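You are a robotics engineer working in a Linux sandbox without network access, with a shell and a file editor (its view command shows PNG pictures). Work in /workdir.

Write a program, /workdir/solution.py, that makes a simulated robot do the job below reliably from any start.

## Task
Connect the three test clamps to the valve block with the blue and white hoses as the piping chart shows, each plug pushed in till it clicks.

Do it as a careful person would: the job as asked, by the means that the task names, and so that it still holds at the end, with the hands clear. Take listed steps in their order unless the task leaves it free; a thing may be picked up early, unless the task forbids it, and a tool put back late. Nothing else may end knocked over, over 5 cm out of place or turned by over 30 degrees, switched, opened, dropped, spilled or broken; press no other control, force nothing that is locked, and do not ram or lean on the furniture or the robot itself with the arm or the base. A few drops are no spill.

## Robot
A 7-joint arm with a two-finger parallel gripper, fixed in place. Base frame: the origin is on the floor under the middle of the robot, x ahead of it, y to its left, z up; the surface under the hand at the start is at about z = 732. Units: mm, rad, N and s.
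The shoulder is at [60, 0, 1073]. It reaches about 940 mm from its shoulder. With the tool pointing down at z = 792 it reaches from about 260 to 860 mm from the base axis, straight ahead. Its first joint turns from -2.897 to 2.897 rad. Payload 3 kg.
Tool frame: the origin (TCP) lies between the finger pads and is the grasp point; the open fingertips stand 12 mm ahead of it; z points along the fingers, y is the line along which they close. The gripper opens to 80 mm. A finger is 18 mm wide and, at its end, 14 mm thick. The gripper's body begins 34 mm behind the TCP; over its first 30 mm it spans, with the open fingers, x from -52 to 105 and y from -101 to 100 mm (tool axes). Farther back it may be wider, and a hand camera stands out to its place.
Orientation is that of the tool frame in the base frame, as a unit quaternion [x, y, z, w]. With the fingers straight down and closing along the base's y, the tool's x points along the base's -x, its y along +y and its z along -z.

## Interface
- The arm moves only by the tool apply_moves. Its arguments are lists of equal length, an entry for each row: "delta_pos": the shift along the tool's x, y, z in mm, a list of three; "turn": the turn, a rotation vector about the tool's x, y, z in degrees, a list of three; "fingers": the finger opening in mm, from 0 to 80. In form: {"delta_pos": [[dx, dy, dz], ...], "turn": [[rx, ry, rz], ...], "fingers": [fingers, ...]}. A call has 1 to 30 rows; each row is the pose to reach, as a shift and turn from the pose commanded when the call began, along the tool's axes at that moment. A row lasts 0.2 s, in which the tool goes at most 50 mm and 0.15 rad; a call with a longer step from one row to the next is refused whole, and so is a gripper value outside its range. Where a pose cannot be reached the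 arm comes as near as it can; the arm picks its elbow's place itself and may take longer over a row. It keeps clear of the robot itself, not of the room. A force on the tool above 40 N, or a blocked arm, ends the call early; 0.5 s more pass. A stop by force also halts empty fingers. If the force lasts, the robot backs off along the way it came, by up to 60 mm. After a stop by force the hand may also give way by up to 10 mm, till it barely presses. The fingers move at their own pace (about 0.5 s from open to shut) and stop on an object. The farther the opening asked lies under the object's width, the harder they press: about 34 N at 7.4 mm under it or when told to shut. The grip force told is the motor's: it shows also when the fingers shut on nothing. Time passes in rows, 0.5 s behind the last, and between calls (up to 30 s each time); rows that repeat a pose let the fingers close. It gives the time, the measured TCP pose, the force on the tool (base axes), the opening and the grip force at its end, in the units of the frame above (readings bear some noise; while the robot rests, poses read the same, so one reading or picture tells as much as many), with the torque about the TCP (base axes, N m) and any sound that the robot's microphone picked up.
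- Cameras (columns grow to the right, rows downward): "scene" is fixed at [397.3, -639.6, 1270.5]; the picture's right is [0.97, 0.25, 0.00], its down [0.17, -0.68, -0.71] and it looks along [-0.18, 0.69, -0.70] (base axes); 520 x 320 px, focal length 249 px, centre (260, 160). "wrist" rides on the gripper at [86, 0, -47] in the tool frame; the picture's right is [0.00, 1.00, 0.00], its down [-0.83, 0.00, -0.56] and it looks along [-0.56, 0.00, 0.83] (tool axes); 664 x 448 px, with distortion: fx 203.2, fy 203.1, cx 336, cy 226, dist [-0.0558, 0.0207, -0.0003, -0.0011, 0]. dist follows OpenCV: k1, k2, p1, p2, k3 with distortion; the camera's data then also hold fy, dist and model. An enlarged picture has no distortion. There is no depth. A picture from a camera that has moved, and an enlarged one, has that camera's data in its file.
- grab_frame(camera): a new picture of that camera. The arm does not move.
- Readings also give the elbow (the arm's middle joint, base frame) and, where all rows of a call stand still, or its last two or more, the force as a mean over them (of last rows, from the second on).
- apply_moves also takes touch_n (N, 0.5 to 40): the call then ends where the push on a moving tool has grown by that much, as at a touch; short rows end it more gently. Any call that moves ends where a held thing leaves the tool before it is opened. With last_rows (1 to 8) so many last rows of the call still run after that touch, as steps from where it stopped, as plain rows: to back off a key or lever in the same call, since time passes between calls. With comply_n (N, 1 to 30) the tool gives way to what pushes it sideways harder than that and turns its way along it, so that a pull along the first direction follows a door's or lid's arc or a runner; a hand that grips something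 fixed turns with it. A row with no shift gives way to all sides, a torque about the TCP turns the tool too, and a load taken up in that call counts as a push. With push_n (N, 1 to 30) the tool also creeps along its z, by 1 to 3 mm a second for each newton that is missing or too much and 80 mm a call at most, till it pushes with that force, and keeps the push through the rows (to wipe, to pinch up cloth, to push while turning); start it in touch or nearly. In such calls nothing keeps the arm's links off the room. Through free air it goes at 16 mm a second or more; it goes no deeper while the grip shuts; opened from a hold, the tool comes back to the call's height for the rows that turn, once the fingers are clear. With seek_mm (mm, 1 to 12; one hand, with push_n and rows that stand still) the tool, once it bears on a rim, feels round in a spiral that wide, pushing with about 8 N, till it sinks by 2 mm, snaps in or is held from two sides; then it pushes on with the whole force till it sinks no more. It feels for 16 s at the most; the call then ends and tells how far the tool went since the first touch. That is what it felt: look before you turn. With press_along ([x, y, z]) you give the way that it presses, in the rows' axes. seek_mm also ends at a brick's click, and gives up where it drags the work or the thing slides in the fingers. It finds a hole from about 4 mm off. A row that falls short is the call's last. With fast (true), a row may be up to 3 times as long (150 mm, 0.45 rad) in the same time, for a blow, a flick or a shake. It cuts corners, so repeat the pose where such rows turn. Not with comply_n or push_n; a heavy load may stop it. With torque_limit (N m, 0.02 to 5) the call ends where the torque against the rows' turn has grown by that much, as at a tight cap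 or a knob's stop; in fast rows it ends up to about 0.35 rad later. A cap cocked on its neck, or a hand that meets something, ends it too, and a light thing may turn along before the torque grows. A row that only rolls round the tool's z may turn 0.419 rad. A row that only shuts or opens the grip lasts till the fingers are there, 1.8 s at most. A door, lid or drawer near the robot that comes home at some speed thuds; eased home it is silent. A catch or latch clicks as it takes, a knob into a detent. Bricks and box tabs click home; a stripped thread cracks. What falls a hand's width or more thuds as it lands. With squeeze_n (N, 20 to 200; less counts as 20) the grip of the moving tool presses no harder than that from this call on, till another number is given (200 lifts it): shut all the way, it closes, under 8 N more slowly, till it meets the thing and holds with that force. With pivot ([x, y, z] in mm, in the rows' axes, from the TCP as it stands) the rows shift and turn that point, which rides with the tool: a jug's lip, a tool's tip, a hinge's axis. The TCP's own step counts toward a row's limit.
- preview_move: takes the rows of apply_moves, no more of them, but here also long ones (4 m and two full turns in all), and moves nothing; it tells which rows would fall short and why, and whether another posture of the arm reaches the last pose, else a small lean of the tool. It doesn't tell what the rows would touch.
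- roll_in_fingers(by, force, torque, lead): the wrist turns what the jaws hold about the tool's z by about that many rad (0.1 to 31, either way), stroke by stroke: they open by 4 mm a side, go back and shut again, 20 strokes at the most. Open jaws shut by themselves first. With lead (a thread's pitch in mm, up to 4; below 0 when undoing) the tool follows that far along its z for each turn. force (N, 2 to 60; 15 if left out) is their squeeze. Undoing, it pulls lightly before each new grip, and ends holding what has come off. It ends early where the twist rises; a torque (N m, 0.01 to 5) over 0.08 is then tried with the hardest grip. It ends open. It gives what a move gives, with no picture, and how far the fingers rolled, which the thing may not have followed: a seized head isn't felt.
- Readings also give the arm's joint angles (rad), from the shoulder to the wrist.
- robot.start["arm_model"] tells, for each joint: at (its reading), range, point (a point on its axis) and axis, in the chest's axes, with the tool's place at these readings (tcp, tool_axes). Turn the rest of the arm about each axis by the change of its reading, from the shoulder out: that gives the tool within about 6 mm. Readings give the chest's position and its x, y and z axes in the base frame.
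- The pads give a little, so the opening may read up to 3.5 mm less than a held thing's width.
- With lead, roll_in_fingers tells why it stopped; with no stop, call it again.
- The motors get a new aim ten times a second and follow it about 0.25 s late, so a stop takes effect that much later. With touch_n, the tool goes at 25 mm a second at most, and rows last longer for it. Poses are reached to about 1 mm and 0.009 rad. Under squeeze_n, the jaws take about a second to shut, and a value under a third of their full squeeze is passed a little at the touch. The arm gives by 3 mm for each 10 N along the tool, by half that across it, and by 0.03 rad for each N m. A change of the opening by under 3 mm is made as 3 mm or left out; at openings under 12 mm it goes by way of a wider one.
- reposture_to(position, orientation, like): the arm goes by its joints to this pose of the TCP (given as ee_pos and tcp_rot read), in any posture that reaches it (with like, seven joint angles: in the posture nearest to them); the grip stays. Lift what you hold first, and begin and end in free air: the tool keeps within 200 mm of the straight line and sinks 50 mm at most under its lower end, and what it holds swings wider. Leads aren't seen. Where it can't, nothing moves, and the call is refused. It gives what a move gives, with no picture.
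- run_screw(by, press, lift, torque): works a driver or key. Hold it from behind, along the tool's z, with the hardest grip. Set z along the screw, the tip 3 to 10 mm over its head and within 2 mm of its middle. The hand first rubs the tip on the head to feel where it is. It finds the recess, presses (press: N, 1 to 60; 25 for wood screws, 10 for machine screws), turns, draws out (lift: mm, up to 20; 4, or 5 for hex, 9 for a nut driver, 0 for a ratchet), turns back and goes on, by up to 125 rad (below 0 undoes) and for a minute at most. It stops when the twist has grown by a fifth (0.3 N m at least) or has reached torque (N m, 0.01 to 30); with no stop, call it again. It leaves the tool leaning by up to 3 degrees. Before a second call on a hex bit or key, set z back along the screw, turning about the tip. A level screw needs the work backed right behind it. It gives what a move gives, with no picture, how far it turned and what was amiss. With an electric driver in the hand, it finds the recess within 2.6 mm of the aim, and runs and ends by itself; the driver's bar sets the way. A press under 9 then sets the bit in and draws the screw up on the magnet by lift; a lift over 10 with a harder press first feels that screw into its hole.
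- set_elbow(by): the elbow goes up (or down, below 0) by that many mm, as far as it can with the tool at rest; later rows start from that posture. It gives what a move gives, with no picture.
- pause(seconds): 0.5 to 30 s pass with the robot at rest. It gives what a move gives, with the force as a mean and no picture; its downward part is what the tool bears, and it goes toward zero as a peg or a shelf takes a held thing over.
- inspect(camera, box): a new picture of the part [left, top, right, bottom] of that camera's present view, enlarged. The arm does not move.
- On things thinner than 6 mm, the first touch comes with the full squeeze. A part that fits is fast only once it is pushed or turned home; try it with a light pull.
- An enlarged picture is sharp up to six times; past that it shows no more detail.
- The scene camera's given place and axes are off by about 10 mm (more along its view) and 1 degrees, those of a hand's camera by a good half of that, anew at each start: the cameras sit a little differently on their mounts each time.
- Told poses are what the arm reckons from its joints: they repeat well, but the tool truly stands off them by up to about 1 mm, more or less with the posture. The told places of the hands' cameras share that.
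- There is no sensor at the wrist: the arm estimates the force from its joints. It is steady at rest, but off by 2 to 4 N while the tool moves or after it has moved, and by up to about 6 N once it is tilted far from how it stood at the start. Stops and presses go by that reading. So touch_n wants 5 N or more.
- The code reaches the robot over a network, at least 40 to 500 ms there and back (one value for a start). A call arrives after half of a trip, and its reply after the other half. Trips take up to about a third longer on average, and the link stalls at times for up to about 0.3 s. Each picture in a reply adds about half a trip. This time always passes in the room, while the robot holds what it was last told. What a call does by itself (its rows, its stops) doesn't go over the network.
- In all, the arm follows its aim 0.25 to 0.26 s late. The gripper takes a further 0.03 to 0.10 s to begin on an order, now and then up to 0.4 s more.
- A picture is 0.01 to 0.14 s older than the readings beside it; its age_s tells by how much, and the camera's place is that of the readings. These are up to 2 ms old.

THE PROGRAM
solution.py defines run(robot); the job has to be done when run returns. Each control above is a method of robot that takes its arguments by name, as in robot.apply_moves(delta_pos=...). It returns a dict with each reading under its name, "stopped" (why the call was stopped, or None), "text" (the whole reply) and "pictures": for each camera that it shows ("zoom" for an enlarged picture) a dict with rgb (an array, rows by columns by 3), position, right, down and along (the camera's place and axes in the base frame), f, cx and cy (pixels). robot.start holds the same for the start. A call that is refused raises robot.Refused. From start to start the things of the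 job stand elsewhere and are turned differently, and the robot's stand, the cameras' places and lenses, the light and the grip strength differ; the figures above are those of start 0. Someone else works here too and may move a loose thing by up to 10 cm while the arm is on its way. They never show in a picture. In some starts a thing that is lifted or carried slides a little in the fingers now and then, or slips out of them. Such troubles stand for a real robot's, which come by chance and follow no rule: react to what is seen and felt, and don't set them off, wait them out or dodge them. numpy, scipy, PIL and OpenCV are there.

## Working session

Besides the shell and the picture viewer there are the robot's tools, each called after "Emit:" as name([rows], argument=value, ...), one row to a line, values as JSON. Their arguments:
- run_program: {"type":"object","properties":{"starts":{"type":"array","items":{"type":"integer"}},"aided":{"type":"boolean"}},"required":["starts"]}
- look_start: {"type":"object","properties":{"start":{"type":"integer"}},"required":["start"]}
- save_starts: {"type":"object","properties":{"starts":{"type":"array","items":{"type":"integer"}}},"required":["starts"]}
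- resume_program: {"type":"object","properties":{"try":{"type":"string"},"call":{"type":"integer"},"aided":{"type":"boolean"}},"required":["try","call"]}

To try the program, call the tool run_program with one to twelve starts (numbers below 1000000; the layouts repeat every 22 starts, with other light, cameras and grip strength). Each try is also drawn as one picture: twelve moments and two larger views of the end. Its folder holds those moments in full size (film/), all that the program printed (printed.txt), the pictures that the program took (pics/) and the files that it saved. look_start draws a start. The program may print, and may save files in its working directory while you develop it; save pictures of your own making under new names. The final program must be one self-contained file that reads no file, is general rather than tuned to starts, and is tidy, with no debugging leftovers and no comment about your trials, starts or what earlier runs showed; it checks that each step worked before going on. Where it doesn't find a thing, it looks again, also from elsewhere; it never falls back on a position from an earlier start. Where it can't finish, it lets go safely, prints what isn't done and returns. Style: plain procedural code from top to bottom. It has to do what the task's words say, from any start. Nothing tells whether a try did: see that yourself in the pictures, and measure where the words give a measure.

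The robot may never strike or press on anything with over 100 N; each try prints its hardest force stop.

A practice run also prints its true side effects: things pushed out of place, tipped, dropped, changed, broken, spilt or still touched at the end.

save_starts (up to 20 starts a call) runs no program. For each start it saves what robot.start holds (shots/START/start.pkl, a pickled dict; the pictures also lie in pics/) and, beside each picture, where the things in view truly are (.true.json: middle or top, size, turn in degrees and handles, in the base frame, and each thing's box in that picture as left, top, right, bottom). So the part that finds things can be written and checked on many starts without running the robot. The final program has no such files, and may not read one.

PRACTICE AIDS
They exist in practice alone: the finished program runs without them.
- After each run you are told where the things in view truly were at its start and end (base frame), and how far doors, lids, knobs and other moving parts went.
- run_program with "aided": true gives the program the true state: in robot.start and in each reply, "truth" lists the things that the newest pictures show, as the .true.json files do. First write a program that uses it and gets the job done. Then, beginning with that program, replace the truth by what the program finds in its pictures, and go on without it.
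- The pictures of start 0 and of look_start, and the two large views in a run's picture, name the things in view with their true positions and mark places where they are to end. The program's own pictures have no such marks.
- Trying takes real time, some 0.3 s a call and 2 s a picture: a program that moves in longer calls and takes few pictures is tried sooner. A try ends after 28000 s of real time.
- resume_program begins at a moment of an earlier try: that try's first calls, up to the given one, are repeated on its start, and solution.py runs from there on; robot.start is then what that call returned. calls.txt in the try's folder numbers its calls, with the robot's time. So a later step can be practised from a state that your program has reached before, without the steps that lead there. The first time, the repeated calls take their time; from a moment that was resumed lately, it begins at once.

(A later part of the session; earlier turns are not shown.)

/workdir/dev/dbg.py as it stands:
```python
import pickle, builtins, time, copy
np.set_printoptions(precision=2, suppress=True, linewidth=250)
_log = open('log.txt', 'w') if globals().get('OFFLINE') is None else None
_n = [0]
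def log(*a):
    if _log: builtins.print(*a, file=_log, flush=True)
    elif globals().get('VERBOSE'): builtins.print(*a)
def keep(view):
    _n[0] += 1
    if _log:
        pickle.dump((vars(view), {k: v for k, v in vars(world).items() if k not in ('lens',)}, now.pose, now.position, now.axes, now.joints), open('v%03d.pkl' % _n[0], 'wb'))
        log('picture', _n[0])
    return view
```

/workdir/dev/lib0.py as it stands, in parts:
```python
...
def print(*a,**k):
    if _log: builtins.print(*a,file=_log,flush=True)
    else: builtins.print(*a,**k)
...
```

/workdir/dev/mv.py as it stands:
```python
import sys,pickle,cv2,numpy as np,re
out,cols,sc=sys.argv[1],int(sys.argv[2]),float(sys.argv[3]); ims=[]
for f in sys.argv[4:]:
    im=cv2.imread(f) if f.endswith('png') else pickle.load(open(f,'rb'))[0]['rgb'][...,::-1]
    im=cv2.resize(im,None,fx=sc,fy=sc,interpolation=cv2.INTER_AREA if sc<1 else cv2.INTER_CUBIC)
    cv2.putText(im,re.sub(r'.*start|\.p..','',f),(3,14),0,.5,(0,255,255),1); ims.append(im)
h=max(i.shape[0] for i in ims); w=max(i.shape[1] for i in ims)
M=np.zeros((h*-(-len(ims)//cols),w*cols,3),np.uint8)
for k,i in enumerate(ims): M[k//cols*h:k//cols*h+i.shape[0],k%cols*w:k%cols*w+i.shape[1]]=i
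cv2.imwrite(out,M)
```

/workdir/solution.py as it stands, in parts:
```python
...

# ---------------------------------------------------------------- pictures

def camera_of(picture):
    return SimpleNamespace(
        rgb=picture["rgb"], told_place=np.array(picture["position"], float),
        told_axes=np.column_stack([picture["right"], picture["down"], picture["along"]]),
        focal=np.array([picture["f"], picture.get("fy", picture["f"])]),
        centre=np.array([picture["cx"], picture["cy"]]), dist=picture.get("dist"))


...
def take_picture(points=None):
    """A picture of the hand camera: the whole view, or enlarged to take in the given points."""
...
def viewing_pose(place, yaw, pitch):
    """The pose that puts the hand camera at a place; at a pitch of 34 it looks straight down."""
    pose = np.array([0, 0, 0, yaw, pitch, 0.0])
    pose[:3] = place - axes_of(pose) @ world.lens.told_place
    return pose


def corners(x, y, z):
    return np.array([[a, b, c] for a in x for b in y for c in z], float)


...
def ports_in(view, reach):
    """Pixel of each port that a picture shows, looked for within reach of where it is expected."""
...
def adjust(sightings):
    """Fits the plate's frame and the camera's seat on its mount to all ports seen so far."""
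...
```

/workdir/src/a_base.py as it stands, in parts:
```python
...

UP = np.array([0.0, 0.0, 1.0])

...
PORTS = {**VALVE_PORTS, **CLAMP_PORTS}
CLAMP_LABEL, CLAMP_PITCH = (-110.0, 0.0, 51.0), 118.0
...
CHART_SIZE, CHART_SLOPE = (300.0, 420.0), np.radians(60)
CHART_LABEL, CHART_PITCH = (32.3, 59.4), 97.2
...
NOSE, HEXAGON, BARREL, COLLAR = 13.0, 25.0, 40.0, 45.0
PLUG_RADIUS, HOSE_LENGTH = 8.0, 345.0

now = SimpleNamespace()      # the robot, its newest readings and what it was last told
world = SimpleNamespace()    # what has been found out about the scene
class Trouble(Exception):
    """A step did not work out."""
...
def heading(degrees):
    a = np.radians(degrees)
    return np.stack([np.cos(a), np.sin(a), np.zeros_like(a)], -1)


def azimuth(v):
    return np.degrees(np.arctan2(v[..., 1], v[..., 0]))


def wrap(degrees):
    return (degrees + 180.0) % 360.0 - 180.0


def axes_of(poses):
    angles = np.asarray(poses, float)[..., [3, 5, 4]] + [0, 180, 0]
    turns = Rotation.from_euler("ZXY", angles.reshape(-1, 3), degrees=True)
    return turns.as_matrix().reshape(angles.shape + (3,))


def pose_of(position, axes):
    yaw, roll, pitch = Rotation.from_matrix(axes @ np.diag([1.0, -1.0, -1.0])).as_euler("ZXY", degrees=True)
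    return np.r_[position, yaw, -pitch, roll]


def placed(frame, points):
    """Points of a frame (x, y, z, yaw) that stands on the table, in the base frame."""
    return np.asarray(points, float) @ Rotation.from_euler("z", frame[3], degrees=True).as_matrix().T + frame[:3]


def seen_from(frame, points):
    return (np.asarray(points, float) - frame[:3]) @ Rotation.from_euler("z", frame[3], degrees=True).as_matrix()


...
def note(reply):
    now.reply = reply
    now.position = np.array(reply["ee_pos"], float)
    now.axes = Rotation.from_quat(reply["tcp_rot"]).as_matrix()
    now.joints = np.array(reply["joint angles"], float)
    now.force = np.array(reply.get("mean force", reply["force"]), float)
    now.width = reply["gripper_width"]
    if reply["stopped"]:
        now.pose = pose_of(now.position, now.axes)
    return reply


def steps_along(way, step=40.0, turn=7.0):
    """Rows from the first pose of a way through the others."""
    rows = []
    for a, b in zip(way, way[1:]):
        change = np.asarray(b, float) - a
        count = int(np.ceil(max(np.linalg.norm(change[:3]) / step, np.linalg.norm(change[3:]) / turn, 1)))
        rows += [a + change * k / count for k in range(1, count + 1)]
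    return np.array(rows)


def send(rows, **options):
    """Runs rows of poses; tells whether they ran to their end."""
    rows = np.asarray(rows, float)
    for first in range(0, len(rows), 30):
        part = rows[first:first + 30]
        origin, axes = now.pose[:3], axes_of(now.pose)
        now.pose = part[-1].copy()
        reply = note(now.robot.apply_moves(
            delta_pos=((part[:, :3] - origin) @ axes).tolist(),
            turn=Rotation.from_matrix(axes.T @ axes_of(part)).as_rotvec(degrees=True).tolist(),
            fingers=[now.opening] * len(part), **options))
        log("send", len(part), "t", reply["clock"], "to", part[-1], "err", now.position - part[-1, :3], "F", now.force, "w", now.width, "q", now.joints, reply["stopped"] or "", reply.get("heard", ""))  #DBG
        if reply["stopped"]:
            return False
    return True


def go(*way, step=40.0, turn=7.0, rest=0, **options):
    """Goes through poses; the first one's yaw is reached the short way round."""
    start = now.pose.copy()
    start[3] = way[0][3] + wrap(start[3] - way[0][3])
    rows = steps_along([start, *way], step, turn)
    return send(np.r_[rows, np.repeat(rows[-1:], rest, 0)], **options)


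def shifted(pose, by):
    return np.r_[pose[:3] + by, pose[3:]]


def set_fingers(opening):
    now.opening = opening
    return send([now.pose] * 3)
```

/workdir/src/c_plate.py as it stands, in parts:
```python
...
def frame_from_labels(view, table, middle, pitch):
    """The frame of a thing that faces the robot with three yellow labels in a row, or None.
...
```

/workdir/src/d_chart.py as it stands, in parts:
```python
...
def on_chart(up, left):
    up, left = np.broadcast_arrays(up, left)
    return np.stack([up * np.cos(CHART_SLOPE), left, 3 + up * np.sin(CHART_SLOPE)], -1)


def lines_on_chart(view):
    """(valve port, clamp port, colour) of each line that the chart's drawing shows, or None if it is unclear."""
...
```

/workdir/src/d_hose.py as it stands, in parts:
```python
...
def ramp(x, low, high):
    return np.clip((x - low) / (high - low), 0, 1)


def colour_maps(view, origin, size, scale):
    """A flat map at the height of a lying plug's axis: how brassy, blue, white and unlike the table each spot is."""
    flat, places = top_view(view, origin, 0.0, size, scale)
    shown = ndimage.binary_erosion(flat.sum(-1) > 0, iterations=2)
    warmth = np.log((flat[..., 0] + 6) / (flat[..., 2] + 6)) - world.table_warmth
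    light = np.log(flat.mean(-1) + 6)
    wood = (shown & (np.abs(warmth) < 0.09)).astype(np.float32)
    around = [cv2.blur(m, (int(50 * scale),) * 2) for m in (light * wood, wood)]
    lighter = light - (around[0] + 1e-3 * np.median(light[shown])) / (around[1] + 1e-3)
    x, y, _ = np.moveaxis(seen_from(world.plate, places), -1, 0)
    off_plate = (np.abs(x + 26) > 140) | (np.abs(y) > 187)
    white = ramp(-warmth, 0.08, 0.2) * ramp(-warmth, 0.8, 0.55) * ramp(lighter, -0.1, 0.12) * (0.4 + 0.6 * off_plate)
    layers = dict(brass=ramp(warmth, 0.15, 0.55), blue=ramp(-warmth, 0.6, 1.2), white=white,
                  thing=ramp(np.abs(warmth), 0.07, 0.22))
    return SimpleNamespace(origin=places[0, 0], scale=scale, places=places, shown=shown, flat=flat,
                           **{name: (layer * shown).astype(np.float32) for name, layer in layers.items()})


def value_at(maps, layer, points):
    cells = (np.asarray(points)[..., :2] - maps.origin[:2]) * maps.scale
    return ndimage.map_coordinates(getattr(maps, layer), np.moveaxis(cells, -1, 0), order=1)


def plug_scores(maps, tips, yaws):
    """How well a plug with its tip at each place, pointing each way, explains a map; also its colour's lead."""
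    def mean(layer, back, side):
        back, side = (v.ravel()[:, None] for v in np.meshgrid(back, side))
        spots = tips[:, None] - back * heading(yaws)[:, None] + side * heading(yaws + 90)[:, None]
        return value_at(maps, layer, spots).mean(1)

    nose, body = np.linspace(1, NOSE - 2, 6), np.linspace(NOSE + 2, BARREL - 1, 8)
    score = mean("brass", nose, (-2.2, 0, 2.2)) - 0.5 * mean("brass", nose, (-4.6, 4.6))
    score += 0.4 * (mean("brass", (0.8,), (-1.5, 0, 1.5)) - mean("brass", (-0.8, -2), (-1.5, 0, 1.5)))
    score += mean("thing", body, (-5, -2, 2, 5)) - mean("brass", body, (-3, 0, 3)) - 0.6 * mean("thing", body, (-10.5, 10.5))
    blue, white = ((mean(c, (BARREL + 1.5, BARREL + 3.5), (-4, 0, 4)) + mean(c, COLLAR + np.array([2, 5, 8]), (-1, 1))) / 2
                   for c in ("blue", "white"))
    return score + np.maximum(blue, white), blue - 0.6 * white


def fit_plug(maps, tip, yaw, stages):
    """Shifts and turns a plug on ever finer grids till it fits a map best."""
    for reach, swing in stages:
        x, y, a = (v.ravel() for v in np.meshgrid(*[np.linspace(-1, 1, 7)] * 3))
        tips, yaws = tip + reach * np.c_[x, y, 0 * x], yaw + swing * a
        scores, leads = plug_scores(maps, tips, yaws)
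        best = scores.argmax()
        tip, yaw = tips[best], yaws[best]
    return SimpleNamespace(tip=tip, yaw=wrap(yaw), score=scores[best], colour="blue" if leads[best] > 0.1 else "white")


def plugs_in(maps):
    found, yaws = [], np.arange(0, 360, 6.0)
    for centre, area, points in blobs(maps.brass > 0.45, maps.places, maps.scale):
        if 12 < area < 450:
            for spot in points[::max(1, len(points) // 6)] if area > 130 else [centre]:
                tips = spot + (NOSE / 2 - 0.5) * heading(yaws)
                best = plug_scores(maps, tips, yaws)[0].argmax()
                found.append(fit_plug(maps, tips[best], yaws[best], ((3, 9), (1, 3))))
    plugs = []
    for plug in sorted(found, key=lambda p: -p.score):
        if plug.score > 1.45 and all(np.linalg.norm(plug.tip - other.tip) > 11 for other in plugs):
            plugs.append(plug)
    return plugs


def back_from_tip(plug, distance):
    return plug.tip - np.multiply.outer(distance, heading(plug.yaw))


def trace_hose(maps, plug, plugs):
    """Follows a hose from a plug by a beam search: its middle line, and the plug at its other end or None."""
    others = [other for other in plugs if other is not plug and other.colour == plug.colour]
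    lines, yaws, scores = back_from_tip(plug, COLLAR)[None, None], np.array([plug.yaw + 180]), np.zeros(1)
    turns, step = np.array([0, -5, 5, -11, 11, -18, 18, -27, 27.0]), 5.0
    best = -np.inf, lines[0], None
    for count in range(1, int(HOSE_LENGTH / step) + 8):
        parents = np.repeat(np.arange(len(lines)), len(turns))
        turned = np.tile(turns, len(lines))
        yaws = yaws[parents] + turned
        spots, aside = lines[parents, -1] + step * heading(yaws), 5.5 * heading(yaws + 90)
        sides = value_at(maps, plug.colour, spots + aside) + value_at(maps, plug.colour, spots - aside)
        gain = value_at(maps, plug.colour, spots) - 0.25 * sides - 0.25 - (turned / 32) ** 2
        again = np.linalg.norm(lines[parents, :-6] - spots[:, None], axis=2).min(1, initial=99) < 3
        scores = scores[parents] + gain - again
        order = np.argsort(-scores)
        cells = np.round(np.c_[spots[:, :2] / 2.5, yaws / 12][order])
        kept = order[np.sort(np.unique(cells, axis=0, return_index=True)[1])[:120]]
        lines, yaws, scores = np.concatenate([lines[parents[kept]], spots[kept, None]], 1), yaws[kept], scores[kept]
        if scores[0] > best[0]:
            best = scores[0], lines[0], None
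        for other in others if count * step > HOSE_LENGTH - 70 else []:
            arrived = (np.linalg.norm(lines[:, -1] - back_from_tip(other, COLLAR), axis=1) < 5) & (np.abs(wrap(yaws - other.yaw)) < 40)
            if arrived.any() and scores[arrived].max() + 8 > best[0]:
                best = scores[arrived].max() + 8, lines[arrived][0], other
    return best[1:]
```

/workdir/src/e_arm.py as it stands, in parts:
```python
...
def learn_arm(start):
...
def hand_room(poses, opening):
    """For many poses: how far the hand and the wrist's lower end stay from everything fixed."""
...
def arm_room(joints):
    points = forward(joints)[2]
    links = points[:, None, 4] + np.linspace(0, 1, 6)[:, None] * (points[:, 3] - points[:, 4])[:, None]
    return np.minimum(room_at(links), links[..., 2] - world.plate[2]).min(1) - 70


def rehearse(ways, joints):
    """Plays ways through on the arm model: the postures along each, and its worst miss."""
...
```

```bash
cd /workdir; python3 - <<'E'
import re
s=open('src/a_base.py').read()
s=s.replace("PLUG_RADIUS, HOSE_LENGTH = 8.0, 345.0\n","""PLUG_RADIUS, HOSE_LENGTH = 8.0, 365.0

# A lying plug is taken by its barrel with the hand pitched by TILT, so that a quarter turn sets it upright.
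GRIP_BACK, GRIP_ABOVE, TILT, OPEN = 38.5, 8.3, 47.0, 29.0
""")
s=s.replace('''    now.width = reply["gripper_width"]
''','''    now.width = reply["gripper_width"]
    now.heard += str(reply.get("heard", ""))
''')
s=s.replace('''    """Rows from the first pose of a way through the others."""
    rows = []
    for a, b in zip(way, way[1:]):
        change = np.asarray(b, float) - a
''','''    """Rows from the first pose of a way through the others, each yaw reached the short way round."""
    rows = []
    for a, b in zip(way, way[1:]):
        change = np.asarray(b, float) - a
        change[3] = wrap(change[3])
''')
s=s.replace('''    """Goes through poses; the first one's yaw is reached the short way round."""
    start = now.pose.copy()
    start[3] = way[0][3] + wrap(start[3] - way[0][3])
    rows = steps_along([start, *way], step, turn)
''','''    rows = steps_along([now.pose, *way], step, turn)
''')
s=s.replace("now = SimpleNamespace()      #","now = SimpleNamespace()      #")
s=s.replace('''now.joints, reply["stopped"] or "", reply.get("heard", ""))''','''now.joints, reply["stopped"] or "", reply.get("heard", ""))''')
open('src/a_base.py','w').write(s)

s=open('src/d_chart.py').read()
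s+='''

def hidden_by_chart(eye, places):
    eye, places = seen_from(world.chart, eye), seen_from(world.chart, places)
    normal = np.array([-np.sin(CHART_SLOPE), 0, np.cos(CHART_SLOPE)])
    share = (eye @ normal) / ((eye - places) @ normal)
    hit = eye + share[..., None] * (places - eye)
    return (share > 0) & (share < 1) & (np.abs(hit[..., 1]) < CHART_SIZE[1] / 2 + 4) & (hit[..., 2] < on_chart(CHART_SIZE[0], 0.0)[2] + 4)
'''
open('src/d_chart.py','w').write(s)

s=open('src/d_hose.py').read()
s=s.replace("shown = ndimage.binary_erosion(flat.sum(-1) > 0, iterations=2)","shown = ndimage.binary_erosion(flat.sum(-1) > 0, iterations=2) & ~hidden_by_chart(view.told_place, places)")
s=s.replace('''    return score + np.maximum(blue, white), blue - 0.6 * white''','''    return score + np.maximum(blue, white), blue''')
s=s.replace('''also its colour's lead."""''','''also how blue its collar is."""''')
s=s.replace("scores, leads = plug_scores","scores, blueness = plug_scores").replace('leads[best] > 0.1','blueness[best] > 0.35')
s=s.replace("maps.brass > 0.45","maps.brass > 0.25").replace("12 < area < 450","6 < area < 600").replace("plug.score > 1.45","plug.score > 1.6")
s=s.replace("int(HOSE_LENGTH / step) + 8","int(HOSE_LENGTH / step) + 6").replace("HOSE_LENGTH - 70","HOSE_LENGTH - 80")
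open('src/d_hose.py','w').write(s)
E
cat > src/f_plan.py <<'E'


# ---------------------------------------------------------------- choosing ways

def swings(start, end):
    """Ways between two poses: round either side, changing the pitch early, midway, late or all along."""
    shares, short, ways = np.linspace(0, 1, 7), wrap(end[3] - start[3]), []
    for swing in (short, short - np.copysign(360, short)):
        for tilting in ((0, 1), (0, 0.34), (0.33, 0.67), (0.66, 1)):
            way = start + np.outer(shares, end - start)
            way[:, 3], way[:, 4] = start[3] + swing * shares, np.interp(shares, tilting, (start[4], end[4]))
            ways.append(list(way))
    return ways


def best_way(ways, joints, opening, extra=0.0):
    """The way that the arm follows most easily and clear of everything, with its cost and last posture; or None."""
    rows, postures, miss = rehearse(ways, joints)
    margin = np.minimum(postures - world.arm.low, world.arm.high - postures).min(2)
    steps = np.abs(np.diff(postures, axis=1)).max(2)
    costs = extra + steps.sum(1) + 20 * ramp(steps.max(1), 0.4, 1.0) + 8 * ramp(margin[:, -1], 0.3, 0) + 4 * ramp(margin.min(1), 0.2, 0)
    for k in np.argsort(costs):
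        if miss[k] < 0.01 and hand_room(rows[k], opening).min() > 2 and arm_room(postures[k]).min() > 0:
            log("way", k, "of", len(ways), "cost %.1f" % costs[k], "step %.2f" % steps[k].max(), "margin %.2f" % margin[k].min(), "ends", postures[k, -1])  #DBG
            return SimpleNamespace(poses=ways[k], cost=costs[k], joints=postures[k, -1], index=k)
    log("no way", "miss", miss.min(), [(round(hand_room(rows[k], opening).min()), round(arm_room(postures[k]).min())) for k in np.flatnonzero(miss < 0.01)[:8]])  #DBG
    return None


def at_height(pose, height):
    return np.r_[pose[:2], world.plate[2] + height, pose[3:]]


def ways_to(pose, height):
    """Ways that rise, swing over to a pose at a height over the table, and sink to it."""
    start, end = (at_height(p, max(height, p[2] - world.plate[2])) for p in (now.pose, pose))
    return [[now.pose, *way, pose] for way in swings(start, end)]


def travel(pose, height=300.0):
    way = best_way(ways_to(pose, height), now.joints, now.opening)
    if way is None or not go(*way.poses[1:], rest=2):
        raise Trouble("the arm cannot get to where it has to look")


def grip_pose(plug):
    return np.r_[back_from_tip(plug, GRIP_BACK) + GRIP_ABOVE * UP, plug.yaw, TILT, 0.0]


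def plugging_pose(port, yaw, depth):
    """The pose in which the held plug stands upright with its tip at a depth in a port."""
    pose = np.array([0, 0, 0, yaw, now.tilt - 90.0, 0])
    pose[:3] = placed(world.plate, PORTS[port]) - depth * UP - axes_of(pose) @ now.tip
    return pose


def plugging_yaws(port, away_from=None):
    """Yaws from which the hand has room at a port, each with a cost."""
    sides = np.arange(170.0, 331.0, 5.0)
    room = hand_room([plugging_pose(port, world.plate[3] + side, NOSE + 1) for side in sides], OPEN)
    costs = 8 * ramp(room, 9, 2) + np.abs(sides - 255) / 20
    if away_from is not None:
        costs += 6 * ramp(np.abs(wrap(world.plate[3] + sides - away_from)), 100, 40)
    chosen = []
    for k in np.argsort(costs):
        if room[k] > 2 and len(chosen) < 4 and all(abs(sides[k] - sides[other]) > 12 for other in chosen):
            chosen.append(k)
    log("yaws", port, [(sides[k], round(room[k], 1)) for k in chosen])  #DBG
    return [(world.plate[3] + sides[k], costs[k]) for k in chosen]
E
cat > src/g_job.py <<'E'


# ---------------------------------------------------------------- looking round

def begin(robot):
    now.robot, now.opening, now.heard = robot, OPEN, ""
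    note(robot.start)
    now.pose = pose_of(now.position, now.axes)
    lens = camera_of(robot.start["pictures"]["wrist"])
    lens.told_place, lens.told_axes = (lens.told_place - now.position) @ now.axes, now.axes.T @ lens.told_axes
    world.lens, world.mount, world.plugged, world.shunned = lens, np.zeros(6), {}, []
    learn_arm(robot.start)


def view_from(place, yaw, pitch):
    return viewing_pose(placed(world.plate, place), world.plate[3] + yaw, pitch)


def find_plate():
    for side in (25.0, 0.0, 50.0, -25.0, 75.0, -50.0):
        go(viewing_pose(440 * heading(side) + 1200 * UP, side + 180, 22), rest=1)
        world.plate = frame_from_labels(take_picture(), TABLE_GUESS, CLAMP_LABEL, CLAMP_PITCH)
        if world.plate is None:
            continue
        sightings = []
        for stand in (((30, 0, 360), 180, 50), ((-20, -90, 330), 260, 15), ((-120, 0, 330), 180, 8), ((-20, 90, 330), 100, 15)):
            go(view_from(*stand), rest=2)
            view = take_picture(placed(world.plate, corners((-90, 90), (-160, 160), (55,))))
            found = ports_in(view, 16)
            if len(found) > 3:
                sightings.append((view, found))
                misfit = adjust(sightings)
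        if len(sightings) > 2 and misfit < 1.0:
            return
    raise Trouble("the test plate was not found")


def read_chart():
    for stand in (((-20, 0, 380), 180, -25), ((0, 80, 420), 180, -15), ((0, -80, 420), 180, -15)):
        go(view_from(*stand), rest=2)
        view = take_picture(placed(world.plate, np.r_[corners((120,), (-300, 300), (0,)), corners((400,), (-330, 330), (270,))]))
        world.chart = frame_from_labels(view, world.plate[2], on_chart(*CHART_LABEL), CHART_PITCH)
        lines = None if world.chart is None else lines_on_chart(view)
        if lines:
            return lines
    raise Trouble("the chart could not be read")


def survey(side, attempt=0):
    """Maps the table on one side of the plate (1 is left) and finds the plugs on it with their hoses."""
    x, y = ((30, 270), (90, 330), (-30, 200))[attempt % 3]
    travel(view_from((x, side * y, 480), 180, 22))
    view = take_picture(placed(world.plate, corners((-220, 340), (side * 50, side * 660), (0,))))
    warmth = np.log((view.rgb[..., 0] + 6.0) / (view.rgb[..., 2] + 6.0))
    world.table_warmth = np.median(warmth[(warmth > 0.2) & (warmth < 0.9)])
    maps = colour_maps(view, placed(world.plate, (60, side * 350, PLUG_RADIUS)), (820, 820), 1.0)
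    plugs = plugs_in(maps)
    for plug in plugs:
        plug.line, plug.mate = trace_hose(maps, plug, plugs)
    maps.plugs = [plug for plug in plugs if len(plug.line) > 12]
    for p in maps.plugs: log("  plug", p.colour, seen_from(world.plate, p.tip), "yaw %.0f score %.1f len %d" % (wrap(p.yaw - world.plate[3]), p.score, 5 * len(p.line)), p.mate is not None)  #DBG
    world.sides[side] = maps
    return maps


# ---------------------------------------------------------------- taking a plug

def clutter(maps, pose, opening):
    """How much of the ground under the open fingers is taken up by other things."""
    spots = corners(np.linspace(-8, 14, 5), np.outer((-1, 1), opening / 2 + np.array([-1, 4, 9, 14])).ravel(), (0,))
    return value_at(maps, "thing", placed(pose[:4], spots)).mean()


def before(pose):
    return shifted(pose, 55 * UP - 20 * heading(pose[3]))


def choose_plug(maps, plugs):
    """The plug that is easiest to take, with the way to it; or None."""
    rated = []
    for plug in plugs:
        pose = grip_pose(plug)
        room = hand_room([pose, shifted(pose, 25 * UP)], OPEN).min()
        covered = (value_at(maps, plug.colour, plug.line) < 0.3).mean()
        failures = sum(np.linalg.norm(plug.tip - spot) < 20 for spot in world.shunned)
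        log("  rate", seen_from(world.plate, plug.tip), "room %.1f clutter %.2f covered %.2f" % (room, clutter(maps, pose, OPEN), covered), failures)  #DBG
        if room > 4 and failures < 2:
            rated.append((10 * clutter(maps, pose, OPEN) + 10 * covered + failures + 0.5 * (plug.mate is None) - plug.score, plug))
    for _, plug in sorted(rated, key=lambda pair: pair[0]):
        pose = grip_pose(plug)
        way = best_way([way + [pose] for way in ways_to(before(pose), 300.0)], now.joints, OPEN)
        if way is not None:
            return plug, way
    return None


def take_plug(plug, way):
    world.shunned.append(plug.tip)
    if not go(*way.poses[1:-1], rest=2):
        raise Trouble("the hand met something on its way to a plug")
    middle = back_from_tip(plug, 28.0)
    maps = colour_maps(take_picture(middle + corners((-50, 50), (-50, 50), (0,))), middle, (110, 110), 3.0)
    near = [p for p in plugs_in(maps) if np.linalg.norm(p.tip - plug.tip) < 12 and abs(wrap(p.yaw - plug.yaw)) < 20]
    if not near or near[0].colour != plug.colour:
        raise Trouble("the plug is not where it was seen")
    log("close", near[0].tip - plug.tip, near[0].yaw - plug.yaw, near[0].score)  #DBG
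    plug = fit_plug(maps, near[0].tip, near[0].yaw, ((0.6, 2.0), (0.2, 0.7)))
    pose = grip_pose(plug)
    go(shifted(pose, 22 * UP))
    if not go(pose, step=6.0, rest=1, touch_n=9):
        raise Trouble("the fingers met something beside the plug")
    set_fingers(0.0)
    if not 12 < now.width < 19.5:
        raise Trouble("the fingers did not close on a plug")
    now.tilt, now.tip = pose_of(now.position, now.axes)[4], (plug.tip - now.position) @ now.axes * (1, 0, 1)
    log("took", now.tilt, now.tip, now.width)  #DBG
    go(shifted(now.pose, 50 * UP), step=15.0, rest=1)  #DBG
    look_at_held()  #DBG


def look_at_held():
    take_picture(now.position + (now.tip + corners((-25, 12), (-22, 22), (-25, 12))) @ now.axes.T)


# ---------------------------------------------------------------- carrying and plugging in

def landing_heading(port, side, colour):
    """The way in which a hose is best trailed from a port, so that its free plug lies clear on the table."""
    angles = world.plate[3] + (np.arange(65.0, 111.0, 5.0) if side > 0 else np.arange(-75.0, -34.0, 5.0))
    others = np.vstack([np.full((1, 3), 1e4)] + [np.r_[p.line, [p.tip]] for p in world.sides[side].plugs if not getattr(p, "taken", False)])
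    start = placed(world.plate, PORTS[port] * (1, 1, 0) + PLUG_RADIUS * UP)
    costs = []
    for angle in angles:
        plugs = [SimpleNamespace(tip=start + reach * heading(angle), yaw=angle) for reach in (250.0, 280.0, 310.0)]
        gap = min(np.linalg.norm(others - back_from_tip(plug, GRIP_BACK), axis=1).min() for plug in plugs)
        room = hand_room([grip_pose(plug) for plug in plugs], OPEN).min()
        costs.append(ramp(gap, 60, 0) + 2 * ramp(room, 5, -10) + abs(angle - angles.mean()) / 150)
    log("landing", angles - world.plate[3], np.array(costs))  #DBG
    return angles[np.argmin(costs)]


def carry_first(port, trail):
    """Lifts a hose by the held plug, lays its other end on the table and brings the plug over a port."""
    ways, costs = [], []
    for yaw, cost in plugging_yaws(port, trail):
        over = plugging_pose(port, yaw, -25.0)
        touch = at_height(shifted(over, 280 * heading(trail)), 330.0)
        for way in swings(at_height(now.pose, 450.0), at_height(touch, 450.0)):
            ways.append([now.pose, *way, touch, at_height(shifted(over, 130 * heading(trail)), 210.0), at_height(over, 170.0), over])
            costs.append(cost)
    way = best_way(ways, now.joints, now.width, np.array(costs))
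    if way is None:
        raise Trouble("there is no way to port " + port)
    if not (go(*way.poses[1:-4], step=35.0, rest=3) and go(*way.poses[-4:], step=22.0, rest=2)):
        raise Trouble("the plug was held up or lost on its way")


def carry_second(port, first):
    """Brings the held plug over a port while its hose hangs from the first port."""
    ways, costs = [], []
    anchor = placed(world.plate, PORTS[first])
    out = now.pose[:3] - anchor
    high = at_height(np.r_[anchor + min(170.0, np.linalg.norm(out[:2])) * heading(azimuth(out)), now.pose[3:]], 290.0)
    for yaw, cost in plugging_yaws(port):
        over = plugging_pose(port, yaw, -25.0)
        for way in swings(high, at_height(over, 290.0)):
            ways.append([now.pose, shifted(now.pose, 70 * UP), *way, over])
            costs.append(cost)
    way = best_way(ways, now.joints, now.width, np.array(costs))
    if way is None:
        raise Trouble("there is no way to port " + port)
    if not go(*way.poses[1:], step=30.0, rest=2):
        raise Trouble("the plug was held up or lost on its way")


def depth_in(port):
    return (placed(world.plate, PORTS[port]) - now.position - now.axes @ now.tip)[2]


def press(force, **options):
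    reply = note(now.robot.apply_moves(delta_pos=[[0, 0, 0]] * 3, turn=[[0, 0, 0]] * 3, fingers=[now.opening] * 3,
                                       push_n=force, press_along=(-UP @ now.axes).tolist(), **options))
    log("press", now.position, now.force, reply["text"].replace("\n", " | ")[-420:])  #DBG
    now.pose = pose_of(now.position, now.axes)


def plug_in(port):
    yaw = now.pose[3]
    look_at_held()
    now.heard = ""
    go(plugging_pose(port, yaw, -5.0), step=10.0, rest=2)
    go(plugging_pose(port, yaw, 7.0), step=3.0, rest=1, touch_n=6)
    log("depth", depth_in(port))  #DBG
    if depth_in(port) < 4.0:
        press(12, seek_mm=4)
        log("depth", depth_in(port), "moved", now.position - plugging_pose(port, yaw, 7.0)[:3])  #DBG
        if depth_in(port) < 4.0:
            raise Trouble("the plug did not find port " + port)
    for push in (8.0, 10.0, 11.5):
        centre = np.r_[now.position[:2], plugging_pose(port, yaw, 8.0 + push)[2:]]
        go(centre, step=3.0, rest=1)
        if not now.heard:
            go(*[shifted(centre, 2.0 * heading(a)) for a in np.arange(0.0, 360.0, 60.0)], centre, rest=1)
        log("depth", depth_in(port), now.heard)  #DBG
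        if now.heard:
            break
    else:
        raise Trouble("the plug did not click in port " + port)
    go(np.r_[now.position, now.pose[3:]])
    set_fingers(OPEN)
    go(shifted(now.pose, 14 * heading(yaw) + 14 * UP), step=10.0, rest=1)  #DBG
    look_at_held()  #DBG
    go(shifted(now.pose, 30 * heading(yaw) + 45 * UP), step=20.0)


def connect(first, second, colour):
    side = 1 if PORTS[first][1] > 0 else -1
    for source in (side, -side):
        maps = survey(source)
        choice = choose_plug(maps, [plug for plug in maps.plugs if plug.colour == colour])
        if choice:
            break
    else:
        raise Trouble("no plug")
    choice[0].taken = True
    if choice[0].mate: choice[0].mate.taken = True
    trail = landing_heading(first, side, colour)
    take_plug(*choice)
    carry_first(first, trail)
    plug_in(first)
    world.plugged[first] = colour
    maps = survey(side)
    anchor = placed(world.plate, PORTS[first])
    ends = [plug for plug in maps.plugs if plug.colour == colour and plug.mate is None]
    ends.sort(key=lambda plug: np.linalg.norm(plug.line - anchor, axis=1).min())
    choice = choose_plug(maps, ends[:1])
    if not choice:
        raise Trouble("no end")
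    take_plug(*choice)
    carry_second(second, first)
    plug_in(second)
    world.plugged[second] = colour
    travel(view_from((0, 0, 430), 180, 22))  #DBG
    take_picture(placed(world.plate, corners((-200, 200), (-250, 250), (60,))))  #DBG


def run(robot):
    begin(robot)
    world.sides = {}
    find_plate()
    for valve, clamp, colour in read_chart():
        first, second = sorted((valve, clamp), key=lambda port: -abs(PORTS[port][1]))
        log("=====", first, second, colour)  #DBG
        try:
            connect(first, second, colour)
        except Trouble as trouble:
            print(first, second, trouble)
            return
E
sed -i 's/^UP = np.array(\[0.0, 0.0, 1.0\])/UP = np.array([0.0, 0.0, 1.0])\nTABLE_GUESS = 725.0/' src/a_base.py
cat > mk.sh <<'E'
#!/bin/bash
# dev build
cd /workdir; cat src/a_base.py dev/dbg.py $(ls src/*.py | tail -n +2) "$@" > solution.py; python3 -m py_compile solution.py
E
chmod +x mk.sh; ./mk.sh; python3 dev/t7.py | grep -v '^chart' | cut -c1-170 | head -40
```

```text
0 [232.51  72.53   0.  ] 14.8 [('1A', 'Y OUT', 'blue'), ('1B', 'Y IN', 'white'), ('2A', 'X OUT', 'blue'), ('2B', 'X IN', 'white'), ('3A', 'Z OUT', 'blue'), ('3B', 'Z IN',
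   1 w0.34 6 t 0.2 1.2 ['1.0/370', '1.3/370', '1.8/370', '1.1/365', '0.7/365', '0.6/365']
   -1 w0.35 5 t 0.2 1.0 ['167.4/375', '0.7/370', '132.6/375', '1.4/370', '1.9/375']
1 [183.25 -33.39  -0.  ] 2.6 True
   1 w0.34 6 t 0.2 1.2 ['1.0/370', '1.4/370', '1.3/365', '0.8/365', '1.5/375', '0.4/375']
   -1 w0.36 6 t 0.2 1.2 ['1.1/370', '1.9/375', '116.8WRONG/370', '76.2WRONG/375', '0.5/370', '1.2/370']
2 [ 199.01 -117.15    0.  ] 7.5 True
   1 w0.36 5 t 0.2 1.0 ['1.3/375', '1.0/370', '0.8/390', '4.0/395', '1.1/370']
   -1 w0.36 6 t 0.1 1.2 ['0.8/370', '1.2/365', '92.8WRONG/375', '94.5WRONG/375', '0.8/370', '3.9WRONG/310']
3 [ 193.53 -128.53    0.  ] 10.5 True
   1 w0.31 6 t 0.2 1.2 ['3.1/370', '1.8/370', '2.1/370', '3.0/365', '2.1/365', '2.6/375']
   -1 w0.33 6 t 0.1 1.2 ['1.6/370', '2.0/375', '2.2/365', '2.2/370', '93.4WRONG/370', '124.4WRONG/370']
4 [214.42 -22.4   -0.  ] -8.0 True
   1 w0.35 6 t 0.2 1.3 ['1.7/365', '1.3/375', '1.7/375', '1.7/370', '1.6/360', '2.3/365']
   -1 w0.37 6 t 0.2 1.3 ['129.7WRONG/370', '88.2WRONG/370', '1.9/370', '1.6/370', '1.4/370', '2.3/370']
5 [240.37  11.65  -0.  ] -3.7 True
   1 w0.27 6 t 0.2 1.3 ['1.6/375', '1.3/370', '1.4/375', '1.5/370', '1.5/370', '1.6/370']
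   -1 w0.28 6 t 0.2 1.4 ['1.0/375', '124.8WRONG/370', '1.6/370', '1.3/370', '2.0/370', '89.1WRONG/370']
6 [ 235.19 -124.46   -0.  ] 14.9 True
   1 w0.32 6 t 0.2 1.2 ['1.4/375', '1.6/375', '1.8/375', '1.9/370', '1.5/375', '1.6/370']
   -1 w0.33 6 t 0.2 1.3 ['2.2/370', '2.1/370', '107.5WRONG/375', '1.9/375', '1.6/370', '74.1WRONG/370']
7 [230.92  36.4   -0.  ] 0.9 True
   1 w0.31 6 t 0.2 1.3 ['0.9/375', '0.7/370', '1.8/365', '0.8/375', '1.1/375', '2.1/360']
   -1 w0.32 6 t 0.2 1.7 ['0.8/370', '96.4WRONG/370', '118.6WRONG/370', '0.7/370', '0.8/365', '1.8/365']
8 [200.92 108.71   0.  ] 9.6 True
   1 w0.32 6 t 0.2 1.8 ['1.1/375', '1.4/375', '0.9/370', '1.1/370', '1.1/370', '1.0/370']
   -1 w0.34 6 t 0.2 1.3 ['122.1WRONG/370', '1.0/375', '1.7/370', '1.1/380', '1.0/370', '82.2WRONG/370']
9 [238.41  40.64   0.  ] -13.6 True
   1 w0.32 6 t 0.2 1.4 ['0.8/370', '1.3/370', '0.9/365', '1.1/370', '0.9/370', '0.8/370']
   -1 w0.34 6 t 0.2 1.4 ['161.7WRONG/370', '1.4/365', '1.5/370', '133.9WRONG/375', '1.6/365', '1.5/365']
10 [241.88 -34.99   0.  ] -5.3 True
   1 w0.36 6 t 0.2 1.3 ['2.2/370', '1.9/365', '2.4/370', '2.0/365', '2.0/365', '1.9/365']
   -1 w0.38 6 t 0.2 1.3 ['95.0WRONG/370', '134.6WRONG/370', '1.6/315', '1.6/395', '1.5/370', '1.7/370']
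11 [238.45  17.88  -0.  ] 10.5 True
   1 w0.35 6 t 0.2 1.3 ['1.0/370', '0.6/370', '0.9/370', '2.0/355', '1.1/370', '1.5/365']
   -1 w0.37 6 t 0.2 2.1 ['1.4/370', '217.5/370', '1.4/370', '1.5/370', '178.1/370', '1.6/370']
```

Emit:
run_program(starts=[0,8])

```text
start 0: the program ran to its end; ended at 93 s after 44 calls; force stops 0; side effects: white line b is still touched; picture: runs/016_start0/film.png
truly, at the start (base frame, mm): blue test hose middle [443.0, 248.0, 724.0]; blue hose plug middle [557.0, 248.0, 728.0], turned 170.0 degrees; blue hose plug middle [549.0, 207.0, 728.0], turned 170.0 degrees; blue test hose middle [443.0, 411.0, 725.0]; blue hose plug middle [542.0, 467.0, 728.0], turned -162.0 degrees; blue hose plug middle [554.0, 429.0, 729.0], turned -62.0 degrees; blue test hose middle [706.0, -250.0, 729.0]; blue hose plug middle [807.0, -201.0, 728.0], turned 162.0 degrees; blue hose plug middle [793.0, -241.0, 728.0], turned 156.0 degrees; white test hose middle [575.0, 394.0, 724.0]; white hose plug middle [677.0, 344.0, 728.0], turned 144.0 degrees; white hose plug middle [652.0, 310.0, 728.0], turned 144.0 degrees; white test hose middle [579.0, -260.0, 724.0]; white hose plug middle [688.0, -227.0, 728.0], turned -172.0 degrees; white hose plug middle [692.0, -268.0, 728.0], turned -176.0 degrees; white test hose middle [641.0, -385.0, 724.0]
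truly, at the end (base frame, mm): blue test hose middle [443.0, 248.0, 724.0]; blue hose plug middle [557.0, 248.0, 728.0], turned 170.0 degrees; blue hose plug middle [549.0, 207.0, 728.0], turned 170.0 degrees; blue test hose middle [676.0, 242.0, 779.0]; blue hose plug middle [623.0, 124.0, 783.0], turned -100.0 degrees; blue hose plug middle [627.0, 401.0, 731.0], turned 44.0 degrees; blue test hose middle [706.0, -250.0, 729.0]; blue hose plug middle [807.0, -201.0, 728.0], turned 162.0 degrees; blue hose plug middle [793.0, -241.0, 728.0], turned 156.0 degrees; white test hose middle [574.0, 395.0, 724.0]; white hose plug middle [674.0, 347.0, 728.0], turned 145.0 degrees; white hose plug middle [653.0, 310.0, 728.0], turned 143.0 degrees; white test hose middle [579.0, -260.0, 724.0]; white hose plug middle [688.0, -227.0, 728.0], turned -172.0 degrees; white hose plug middle [692.0, -268.0, 728.0], turned -176.0 degrees; white test hose middle [641.0, -385.0, 724.0]
1A Y OUT the fingers met something beside the plug

start 8: the program ran to its end; ended at 28 s after 12 calls; force stops 0; side effects: none; picture: runs/016_start8/film.png
truly, at the start (base frame, mm): blue test hose middle [584.0, 231.0, 724.0]; blue hose plug middle [696.0, 247.0, 728.0], turned 177.0 degrees; blue hose plug middle [694.0, 205.0, 728.0], turned 177.0 degrees; blue test hose middle [626.0, 410.0, 724.0]; blue hose plug middle [734.0, 442.0, 728.0], turned -174.0 degrees; blue hose plug middle [739.0, 401.0, 728.0], turned -174.0 degrees; blue test hose middle [611.0, -312.0, 726.0]; blue hose plug middle [720.0, -288.0, 728.0], turned 2.0 degrees; blue hose plug middle [725.0, -329.0, 728.0], turned -179.0 degrees; white test hose middle [564.0, 318.0, 724.0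]; white hose plug middle [676.0, 345.0, 728.0], turned -175.0 degrees; white hose plug middle [674.0, 308.0, 728.0], turned -177.0 degrees; white test hose middle [622.0, -259.0, 726.0]; white hose plug middle [721.0, -202.0, 728.0], turned -161.0 degrees; white hose plug middle [734.0, -242.0, 728.0], turned -157.0 degrees; white test hose middle [713.0, -456.0, 724.0]
truly, at the end (base frame, mm): blue test hose middle [584.0, 231.0, 724.0]; blue hose plug middle [696.0, 247.0, 728.0], turned 177.0 degrees; blue hose plug middle [694.0, 205.0, 728.0], turned 177.0 degrees; blue test hose middle [626.0, 410.0, 724.0]; blue hose plug middle [734.0, 442.0, 728.0], turned -174.0 degrees; blue hose plug middle [739.0, 401.0, 728.0], turned -174.0 degrees; blue test hose middle [611.0, -312.0, 726.0]; blue hose plug middle [720.0, -288.0, 728.0], turned 2.0 degrees; blue hose plug middle [725.0, -329.0, 728.0], turned -179.0 degrees; white test hose middle [564.0, 318.0, 724.0]; white hose plug middle [676.0, 345.0, 728.0], turned -175.0 degrees; white hose plug middle [674.0, 308.0, 728.0], turned -177.0 degrees; white test hose middle [622.0, -259.0, 726.0]; white hose plug middle [721.0, -202.0, 728.0], turned -161.0 degrees; white hose plug middle [734.0, -242.0, 728.0], turned -157.0 degrees; white test hose middle [713.0, -456.0, 724.0]
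1A Y OUT the arm cannot get to where it has to look
```

```bash
cd /workdir; cut -c1-210 runs/016_start0/log.txt | tail -n +18; tail -3 runs/016_start8/log.txt | cut -c1-250; cd runs/016_start0; ls; python3 ../../dev/mv.py ../../v/a.png 4 0.55 v00{8,9}.pkl v01*.pkl
```

```text
===== 1A Y OUT blue
way 0 of 8 cost 1.5 step 0.19 margin 0.73 ends [0.24 0.61 0.24 1.03 0.03 1.86 0.46]
send 16 t 26.2 to [ 646.6   270.33 1125.54  180.25   22.      0.  ] err [-0.3   0.57 -0.04] F [1.08 0.77 0.13] w 28.8 q [0.24 0.61 0.23 1.03 0.03 1.86 0.45]  
picture 7
  plug white [140.79 330.49   8.  ] yaw -38 score 3.0 len 370 True
  plug white [116.2  296.76   8.  ] yaw -37 score 2.9 len 370 True
  plug blue [  8.93 473.15   8.  ] yaw 19 score 2.9 len 365 True
  plug blue [ 20.48 436.57   8.  ] yaw 21 score 2.6 len 365 True
  plug blue [ 23.93 243.94   8.  ] yaw -10 score 2.2 len 365 True
  plug blue [ 16.41 203.04   8.  ] yaw -10 score 1.9 len 365 True
  rate [  8.93 473.15   8.  ] room 5.5 clutter 0.20 covered 0.00 0
  rate [ 20.48 436.57   8.  ] room 5.5 clutter 0.23 covered 0.00 0
  rate [ 23.93 243.94   8.  ] room -6.0 clutter 0.03 covered 0.00 0
  rate [ 16.41 203.04   8.  ] room -25.5 clutter 0.23 covered 0.00 0
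way 4 of 8 cost 3.5 step 0.16 margin 0.59 ends [ 0.41  0.86  0.39  1.87 -2.27  0.61 -0.77]
landing [ 65.  70.  75.  80.  85.  90.  95. 100. 105. 110.] [2.79 2.99 2.76 2.59 0.99 0.97 0.92 1.05 0.97 1.01]
send 30 t 34.9 to [ 511.85  448.03 1024.07  372.38   46.17    0.  ] err [ 0.25  0.07 -0.07] F [-2.9  0.9 -2.2] w 28.8 q [ 0.34  0.17  0.47  2.15 -1.38  0.48 -1.41]  
send 9 t 37.3 to [507.2  454.16 791.87 379.    47.     0.  ] err [-0.5   0.24 -0.27] F [-2.16  0.2  -2.04] w 28.8 q [ 0.39  0.7   0.43  2.   -2.18  0.59 -0.81]  
picture 8
close [ 0.67  0.89 -0.  ] 0.0 3.2159379
send 1 t 38.6 to [526.93 461.68 758.87 379.03  47.     0.  ] err [-0.23 -0.38  0.03] F [-2.1  0.2 -1.4] w 28.8 q [ 0.4   0.81  0.41  1.89 -2.22  0.59 -0.81]  
send 5 t 40.4 to [526.93 461.68 736.87 379.03  47.     0.  ] err [-0.23 -0.08  2.13] F [-3.4 -1.3  3.4] w 28.8 q [ 0.41  0.86  0.4   1.87 -2.25  0.61 -0.78]  
send 3 t 41.8 to [526.93 461.68 736.87 379.03  47.     0.  ] err [ 0.17 -0.08  2.83] F [-2.99 -1.57  4.54] w 14.4 q [ 0.41  0.86  0.4   1.87 -2.26  0.61 -0.78]  
took 47.061865023557715 [17.99 -0.   35.66] 14.4
send 5 t 43.4 to [526.93 461.68 786.87 379.03  47.     0.  ] err [ 0.07 -0.48 -0.07] F [-1.8  1.7 -1.9] w 14.4 q [ 0.4   0.74  0.41  1.93 -2.18  0.56 -0.84]  
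picture 9
yaws 1A [(np.float64(255.0), np.float64(8.6)), (np.float64(240.0), np.float64(9.4)), (np.float64(300.0), np.float64(9.4)), (np.float64(315.0), np.float64(9.4))]
way 0 of 32 cost 4.9 step 0.19 margin 0.68 ends [-0.35  0.49  0.45  2.18  1.13  0.57 -2.28]
send 30 t 50.5 to [ 579.76  406.82 1170.57  281.04  -24.2     0.  ] err [-0.46 -0.42  0.63] F [1.2 0.  0.2] w 14.4 q [ 0.09  0.23  0.53  1.62  0.29  1.15 -1.25]  
send 8 t 52.8 to [ 593.66  392.38 1170.57  255.25  -42.94    0.  ] err [ 0.34 -0.48 -0.07] F [-0.09  0.53  0.53] w 14.4 q [ 0.03  0.07  0.54  1.94  0.74  0.7  -1.22]  
send 27 t 58.8 to [619.3  113.56 836.93 255.25 -42.94   0.  ] err [-0.5  -0.06 -0.43] F [-0.4  -0.48  0.88] w 14.4 q [-0.37  0.5   0.47  2.19  1.11  0.56 -2.27]  
picture 10
send 4 t 60.5 to [619.3  113.56 816.93 255.25 -42.94   0.  ] err [-0.2  -0.06  0.07] F [ 0.94 -0.1   1.19] w 14.4 q [-0.37  0.55  0.47  2.17  1.12  0.53 -2.3 ]  
send 5 t 62.0 to [619.3  113.56 804.93 255.25 -42.94   0.  ] err [0.3  0.04 5.67] F [ 0.9 -0.8  0.9] w 14.4 q [-0.37  0.57  0.47  2.16  1.13  0.52 -2.32] stopped in row 4: the force on the tool changed by as mu
depth 1.3582781972190716
press [619.8 113.5 803.4] [ 0.89 -0.82  7.17]  [-0.382, 0.59, 0.489, 2.155, 1.168, 0.503, -2.374] | elbow: [294.0, -51.8, 1294.9] | joints allow a turn about the tool's z of: [4.363, -2.793] | the tool went sin
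depth 8.41732787056366 moved [ 0.5  -0.06 -1.53]
send 4 t 66.8 to [ 619.8   113.5   795.93 -104.75  -42.94    0.  ] err [ 1.   -0.2   6.67] F [-0.8  0.8 16.1] w 14.4 q [-0.37  0.59  0.47  2.15  1.14  0.52 -2.34]  
send 8 t 69.0 to [619.8  113.5  795.93 255.25 -42.94   0.  ] err [ 1.   -0.5   5.97] F [-1.   0.9 15.4] w 14.0 q [-0.37  0.6   0.47  2.15  1.14  0.52 -2.34]  
depth 9.95233401402379 
send 2 t 70.0 to [620.8  113.   793.93 255.25 -42.94   0.  ] err [ 0.3  -0.1   7.77] F [-4.2  0.2 20.3] w 14.4 q [-0.37  0.6   0.47  2.14  1.13  0.52 -2.34]  
send 8 t 72.3 to [620.8  113.   793.93 255.25 -42.94   0.  ] err [-0.2  -0.2   3.57] F [-3.5 -0.9 10.8] w 14.0 q [-0.37  0.61  0.47  2.14  1.13  0.51 -2.34]  snap
depth 14.392037024839958 snap
send 1 t 73.1 to [620.6  112.8  797.5  255.25 -42.94   0.  ] err [0.  0.1 0. ] F [-0.8 -0.8  0.8] w 14.0 q [-0.37  0.61  0.47  2.14  1.14  0.51 -2.34]  
send 3 t 74.5 to [620.6  112.8  797.5  255.25 -42.94   0.  ] err [0.  0.1 0. ] F [-0.52 -0.93  0.54] w 29.2 q [-0.37  0.61  0.47  2.14  1.14  0.51 -2.34]  
send 3 t 75.8 to [617.04  99.26 811.5  255.25 -42.94   0.  ] err [ 0.16  0.54 -0.2 ] F [ 0.1 -0.2  0. ] w 29.2 q [-0.39  0.56  0.47  2.17  1.12  0.54 -2.33]  
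picture 11
send 3 t 77.3 to [609.4   70.25 856.5  255.25 -42.94   0.  ] err [ 0.1  -0.05 -0.5 ] F [ 0.4 -1.2  0.2] w 29.2 q [-0.44  0.42  0.44  2.23  1.07  0.64 -2.27]  
way 1 of 8 cost 3.0 step 0.25 margin 0.78 ends [ 0.1   0.64  0.47  1.03 -0.09  1.87  0.52]
send 26 t 83.2 to [ 646.6   270.33 1125.54  180.25   22.      0.  ] err [ 2.   -0.03 -0.24] F [ 1.5  -0.22 -0.46] w 29.2 q [ 0.13  0.64  0.42  1.01 -0.06  1.87  0.5 ]  
picture 12
  plug white [137.96 333.76   8.  ] yaw -37 score 3.0 len 370 True
  plug white [115.89 296.96   8.  ] yaw -38 score 2.7 len 370 True
  plug blue [ 24.45 244.3    8.  ] yaw -10 score 2.4 len 365 True
  plug blue [ 66.89 423.91   8.  ] yaw 102 score 2.3 len 390 False
  plug blue [ 16.59 203.29   8.  ] yaw -10 score 2.1 len 365 True
  rate [ 66.89 423.91   8.  ] room 5.5 clutter 0.08 covered 0.00 0
way 0 of 8 cost 1.8 step 0.12 margin 0.72 ends [0.11 1.01 0.44 1.63 0.85 0.62 0.97]
send 21 t 90.0 to [632.85 367.   791.87 102.    47.     0.  ] err [0.95 0.3  0.23] F [ 0.58 -0.04  0.41] w 29.2 q [0.06 0.87 0.44 1.71 0.83 0.67 1.02]  
picture 13
close [ 2.05 -3.23 -0.  ] -5.0 3.0572038
send 1 t 91.2 to [627.36 382.78 758.87  97.    47.     0.  ] err [ 0.64 -0.18  0.53] F [ 0.2 -1.2  0.1] w 29.2 q [0.08 0.94 0.47 1.71 0.92 0.54 0.99]  
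send 5 t 92.9 to [627.36 382.78 736.87  97.    47.     0.  ] err [0.64 0.32 5.83] F [-0.4 -0.2  1.5] w 29.2 q [0.09 0.98 0.47 1.68 0.92 0.53 0.98] stopped in row 5: the force on the tool changed by as much as w
chart [np.float64(0.98), np.float64(0.98), np.float64(1.0), np.float64(1.0), np.float64(1.0), np.float64(1.0)] 0.6
===== 1A Y OUT blue
no way miss 0.06046404108853781 []
calls.txt
film
film.png
log.txt
pics
printed.txt
solution.py
v001.pkl
v002.pkl
v003.pkl
v004.pkl
v005.pkl
v006.pkl
v007.pkl
v008.pkl
v009.pkl
v010.pkl
v011.pkl
v012.pkl
v013.pkl
```

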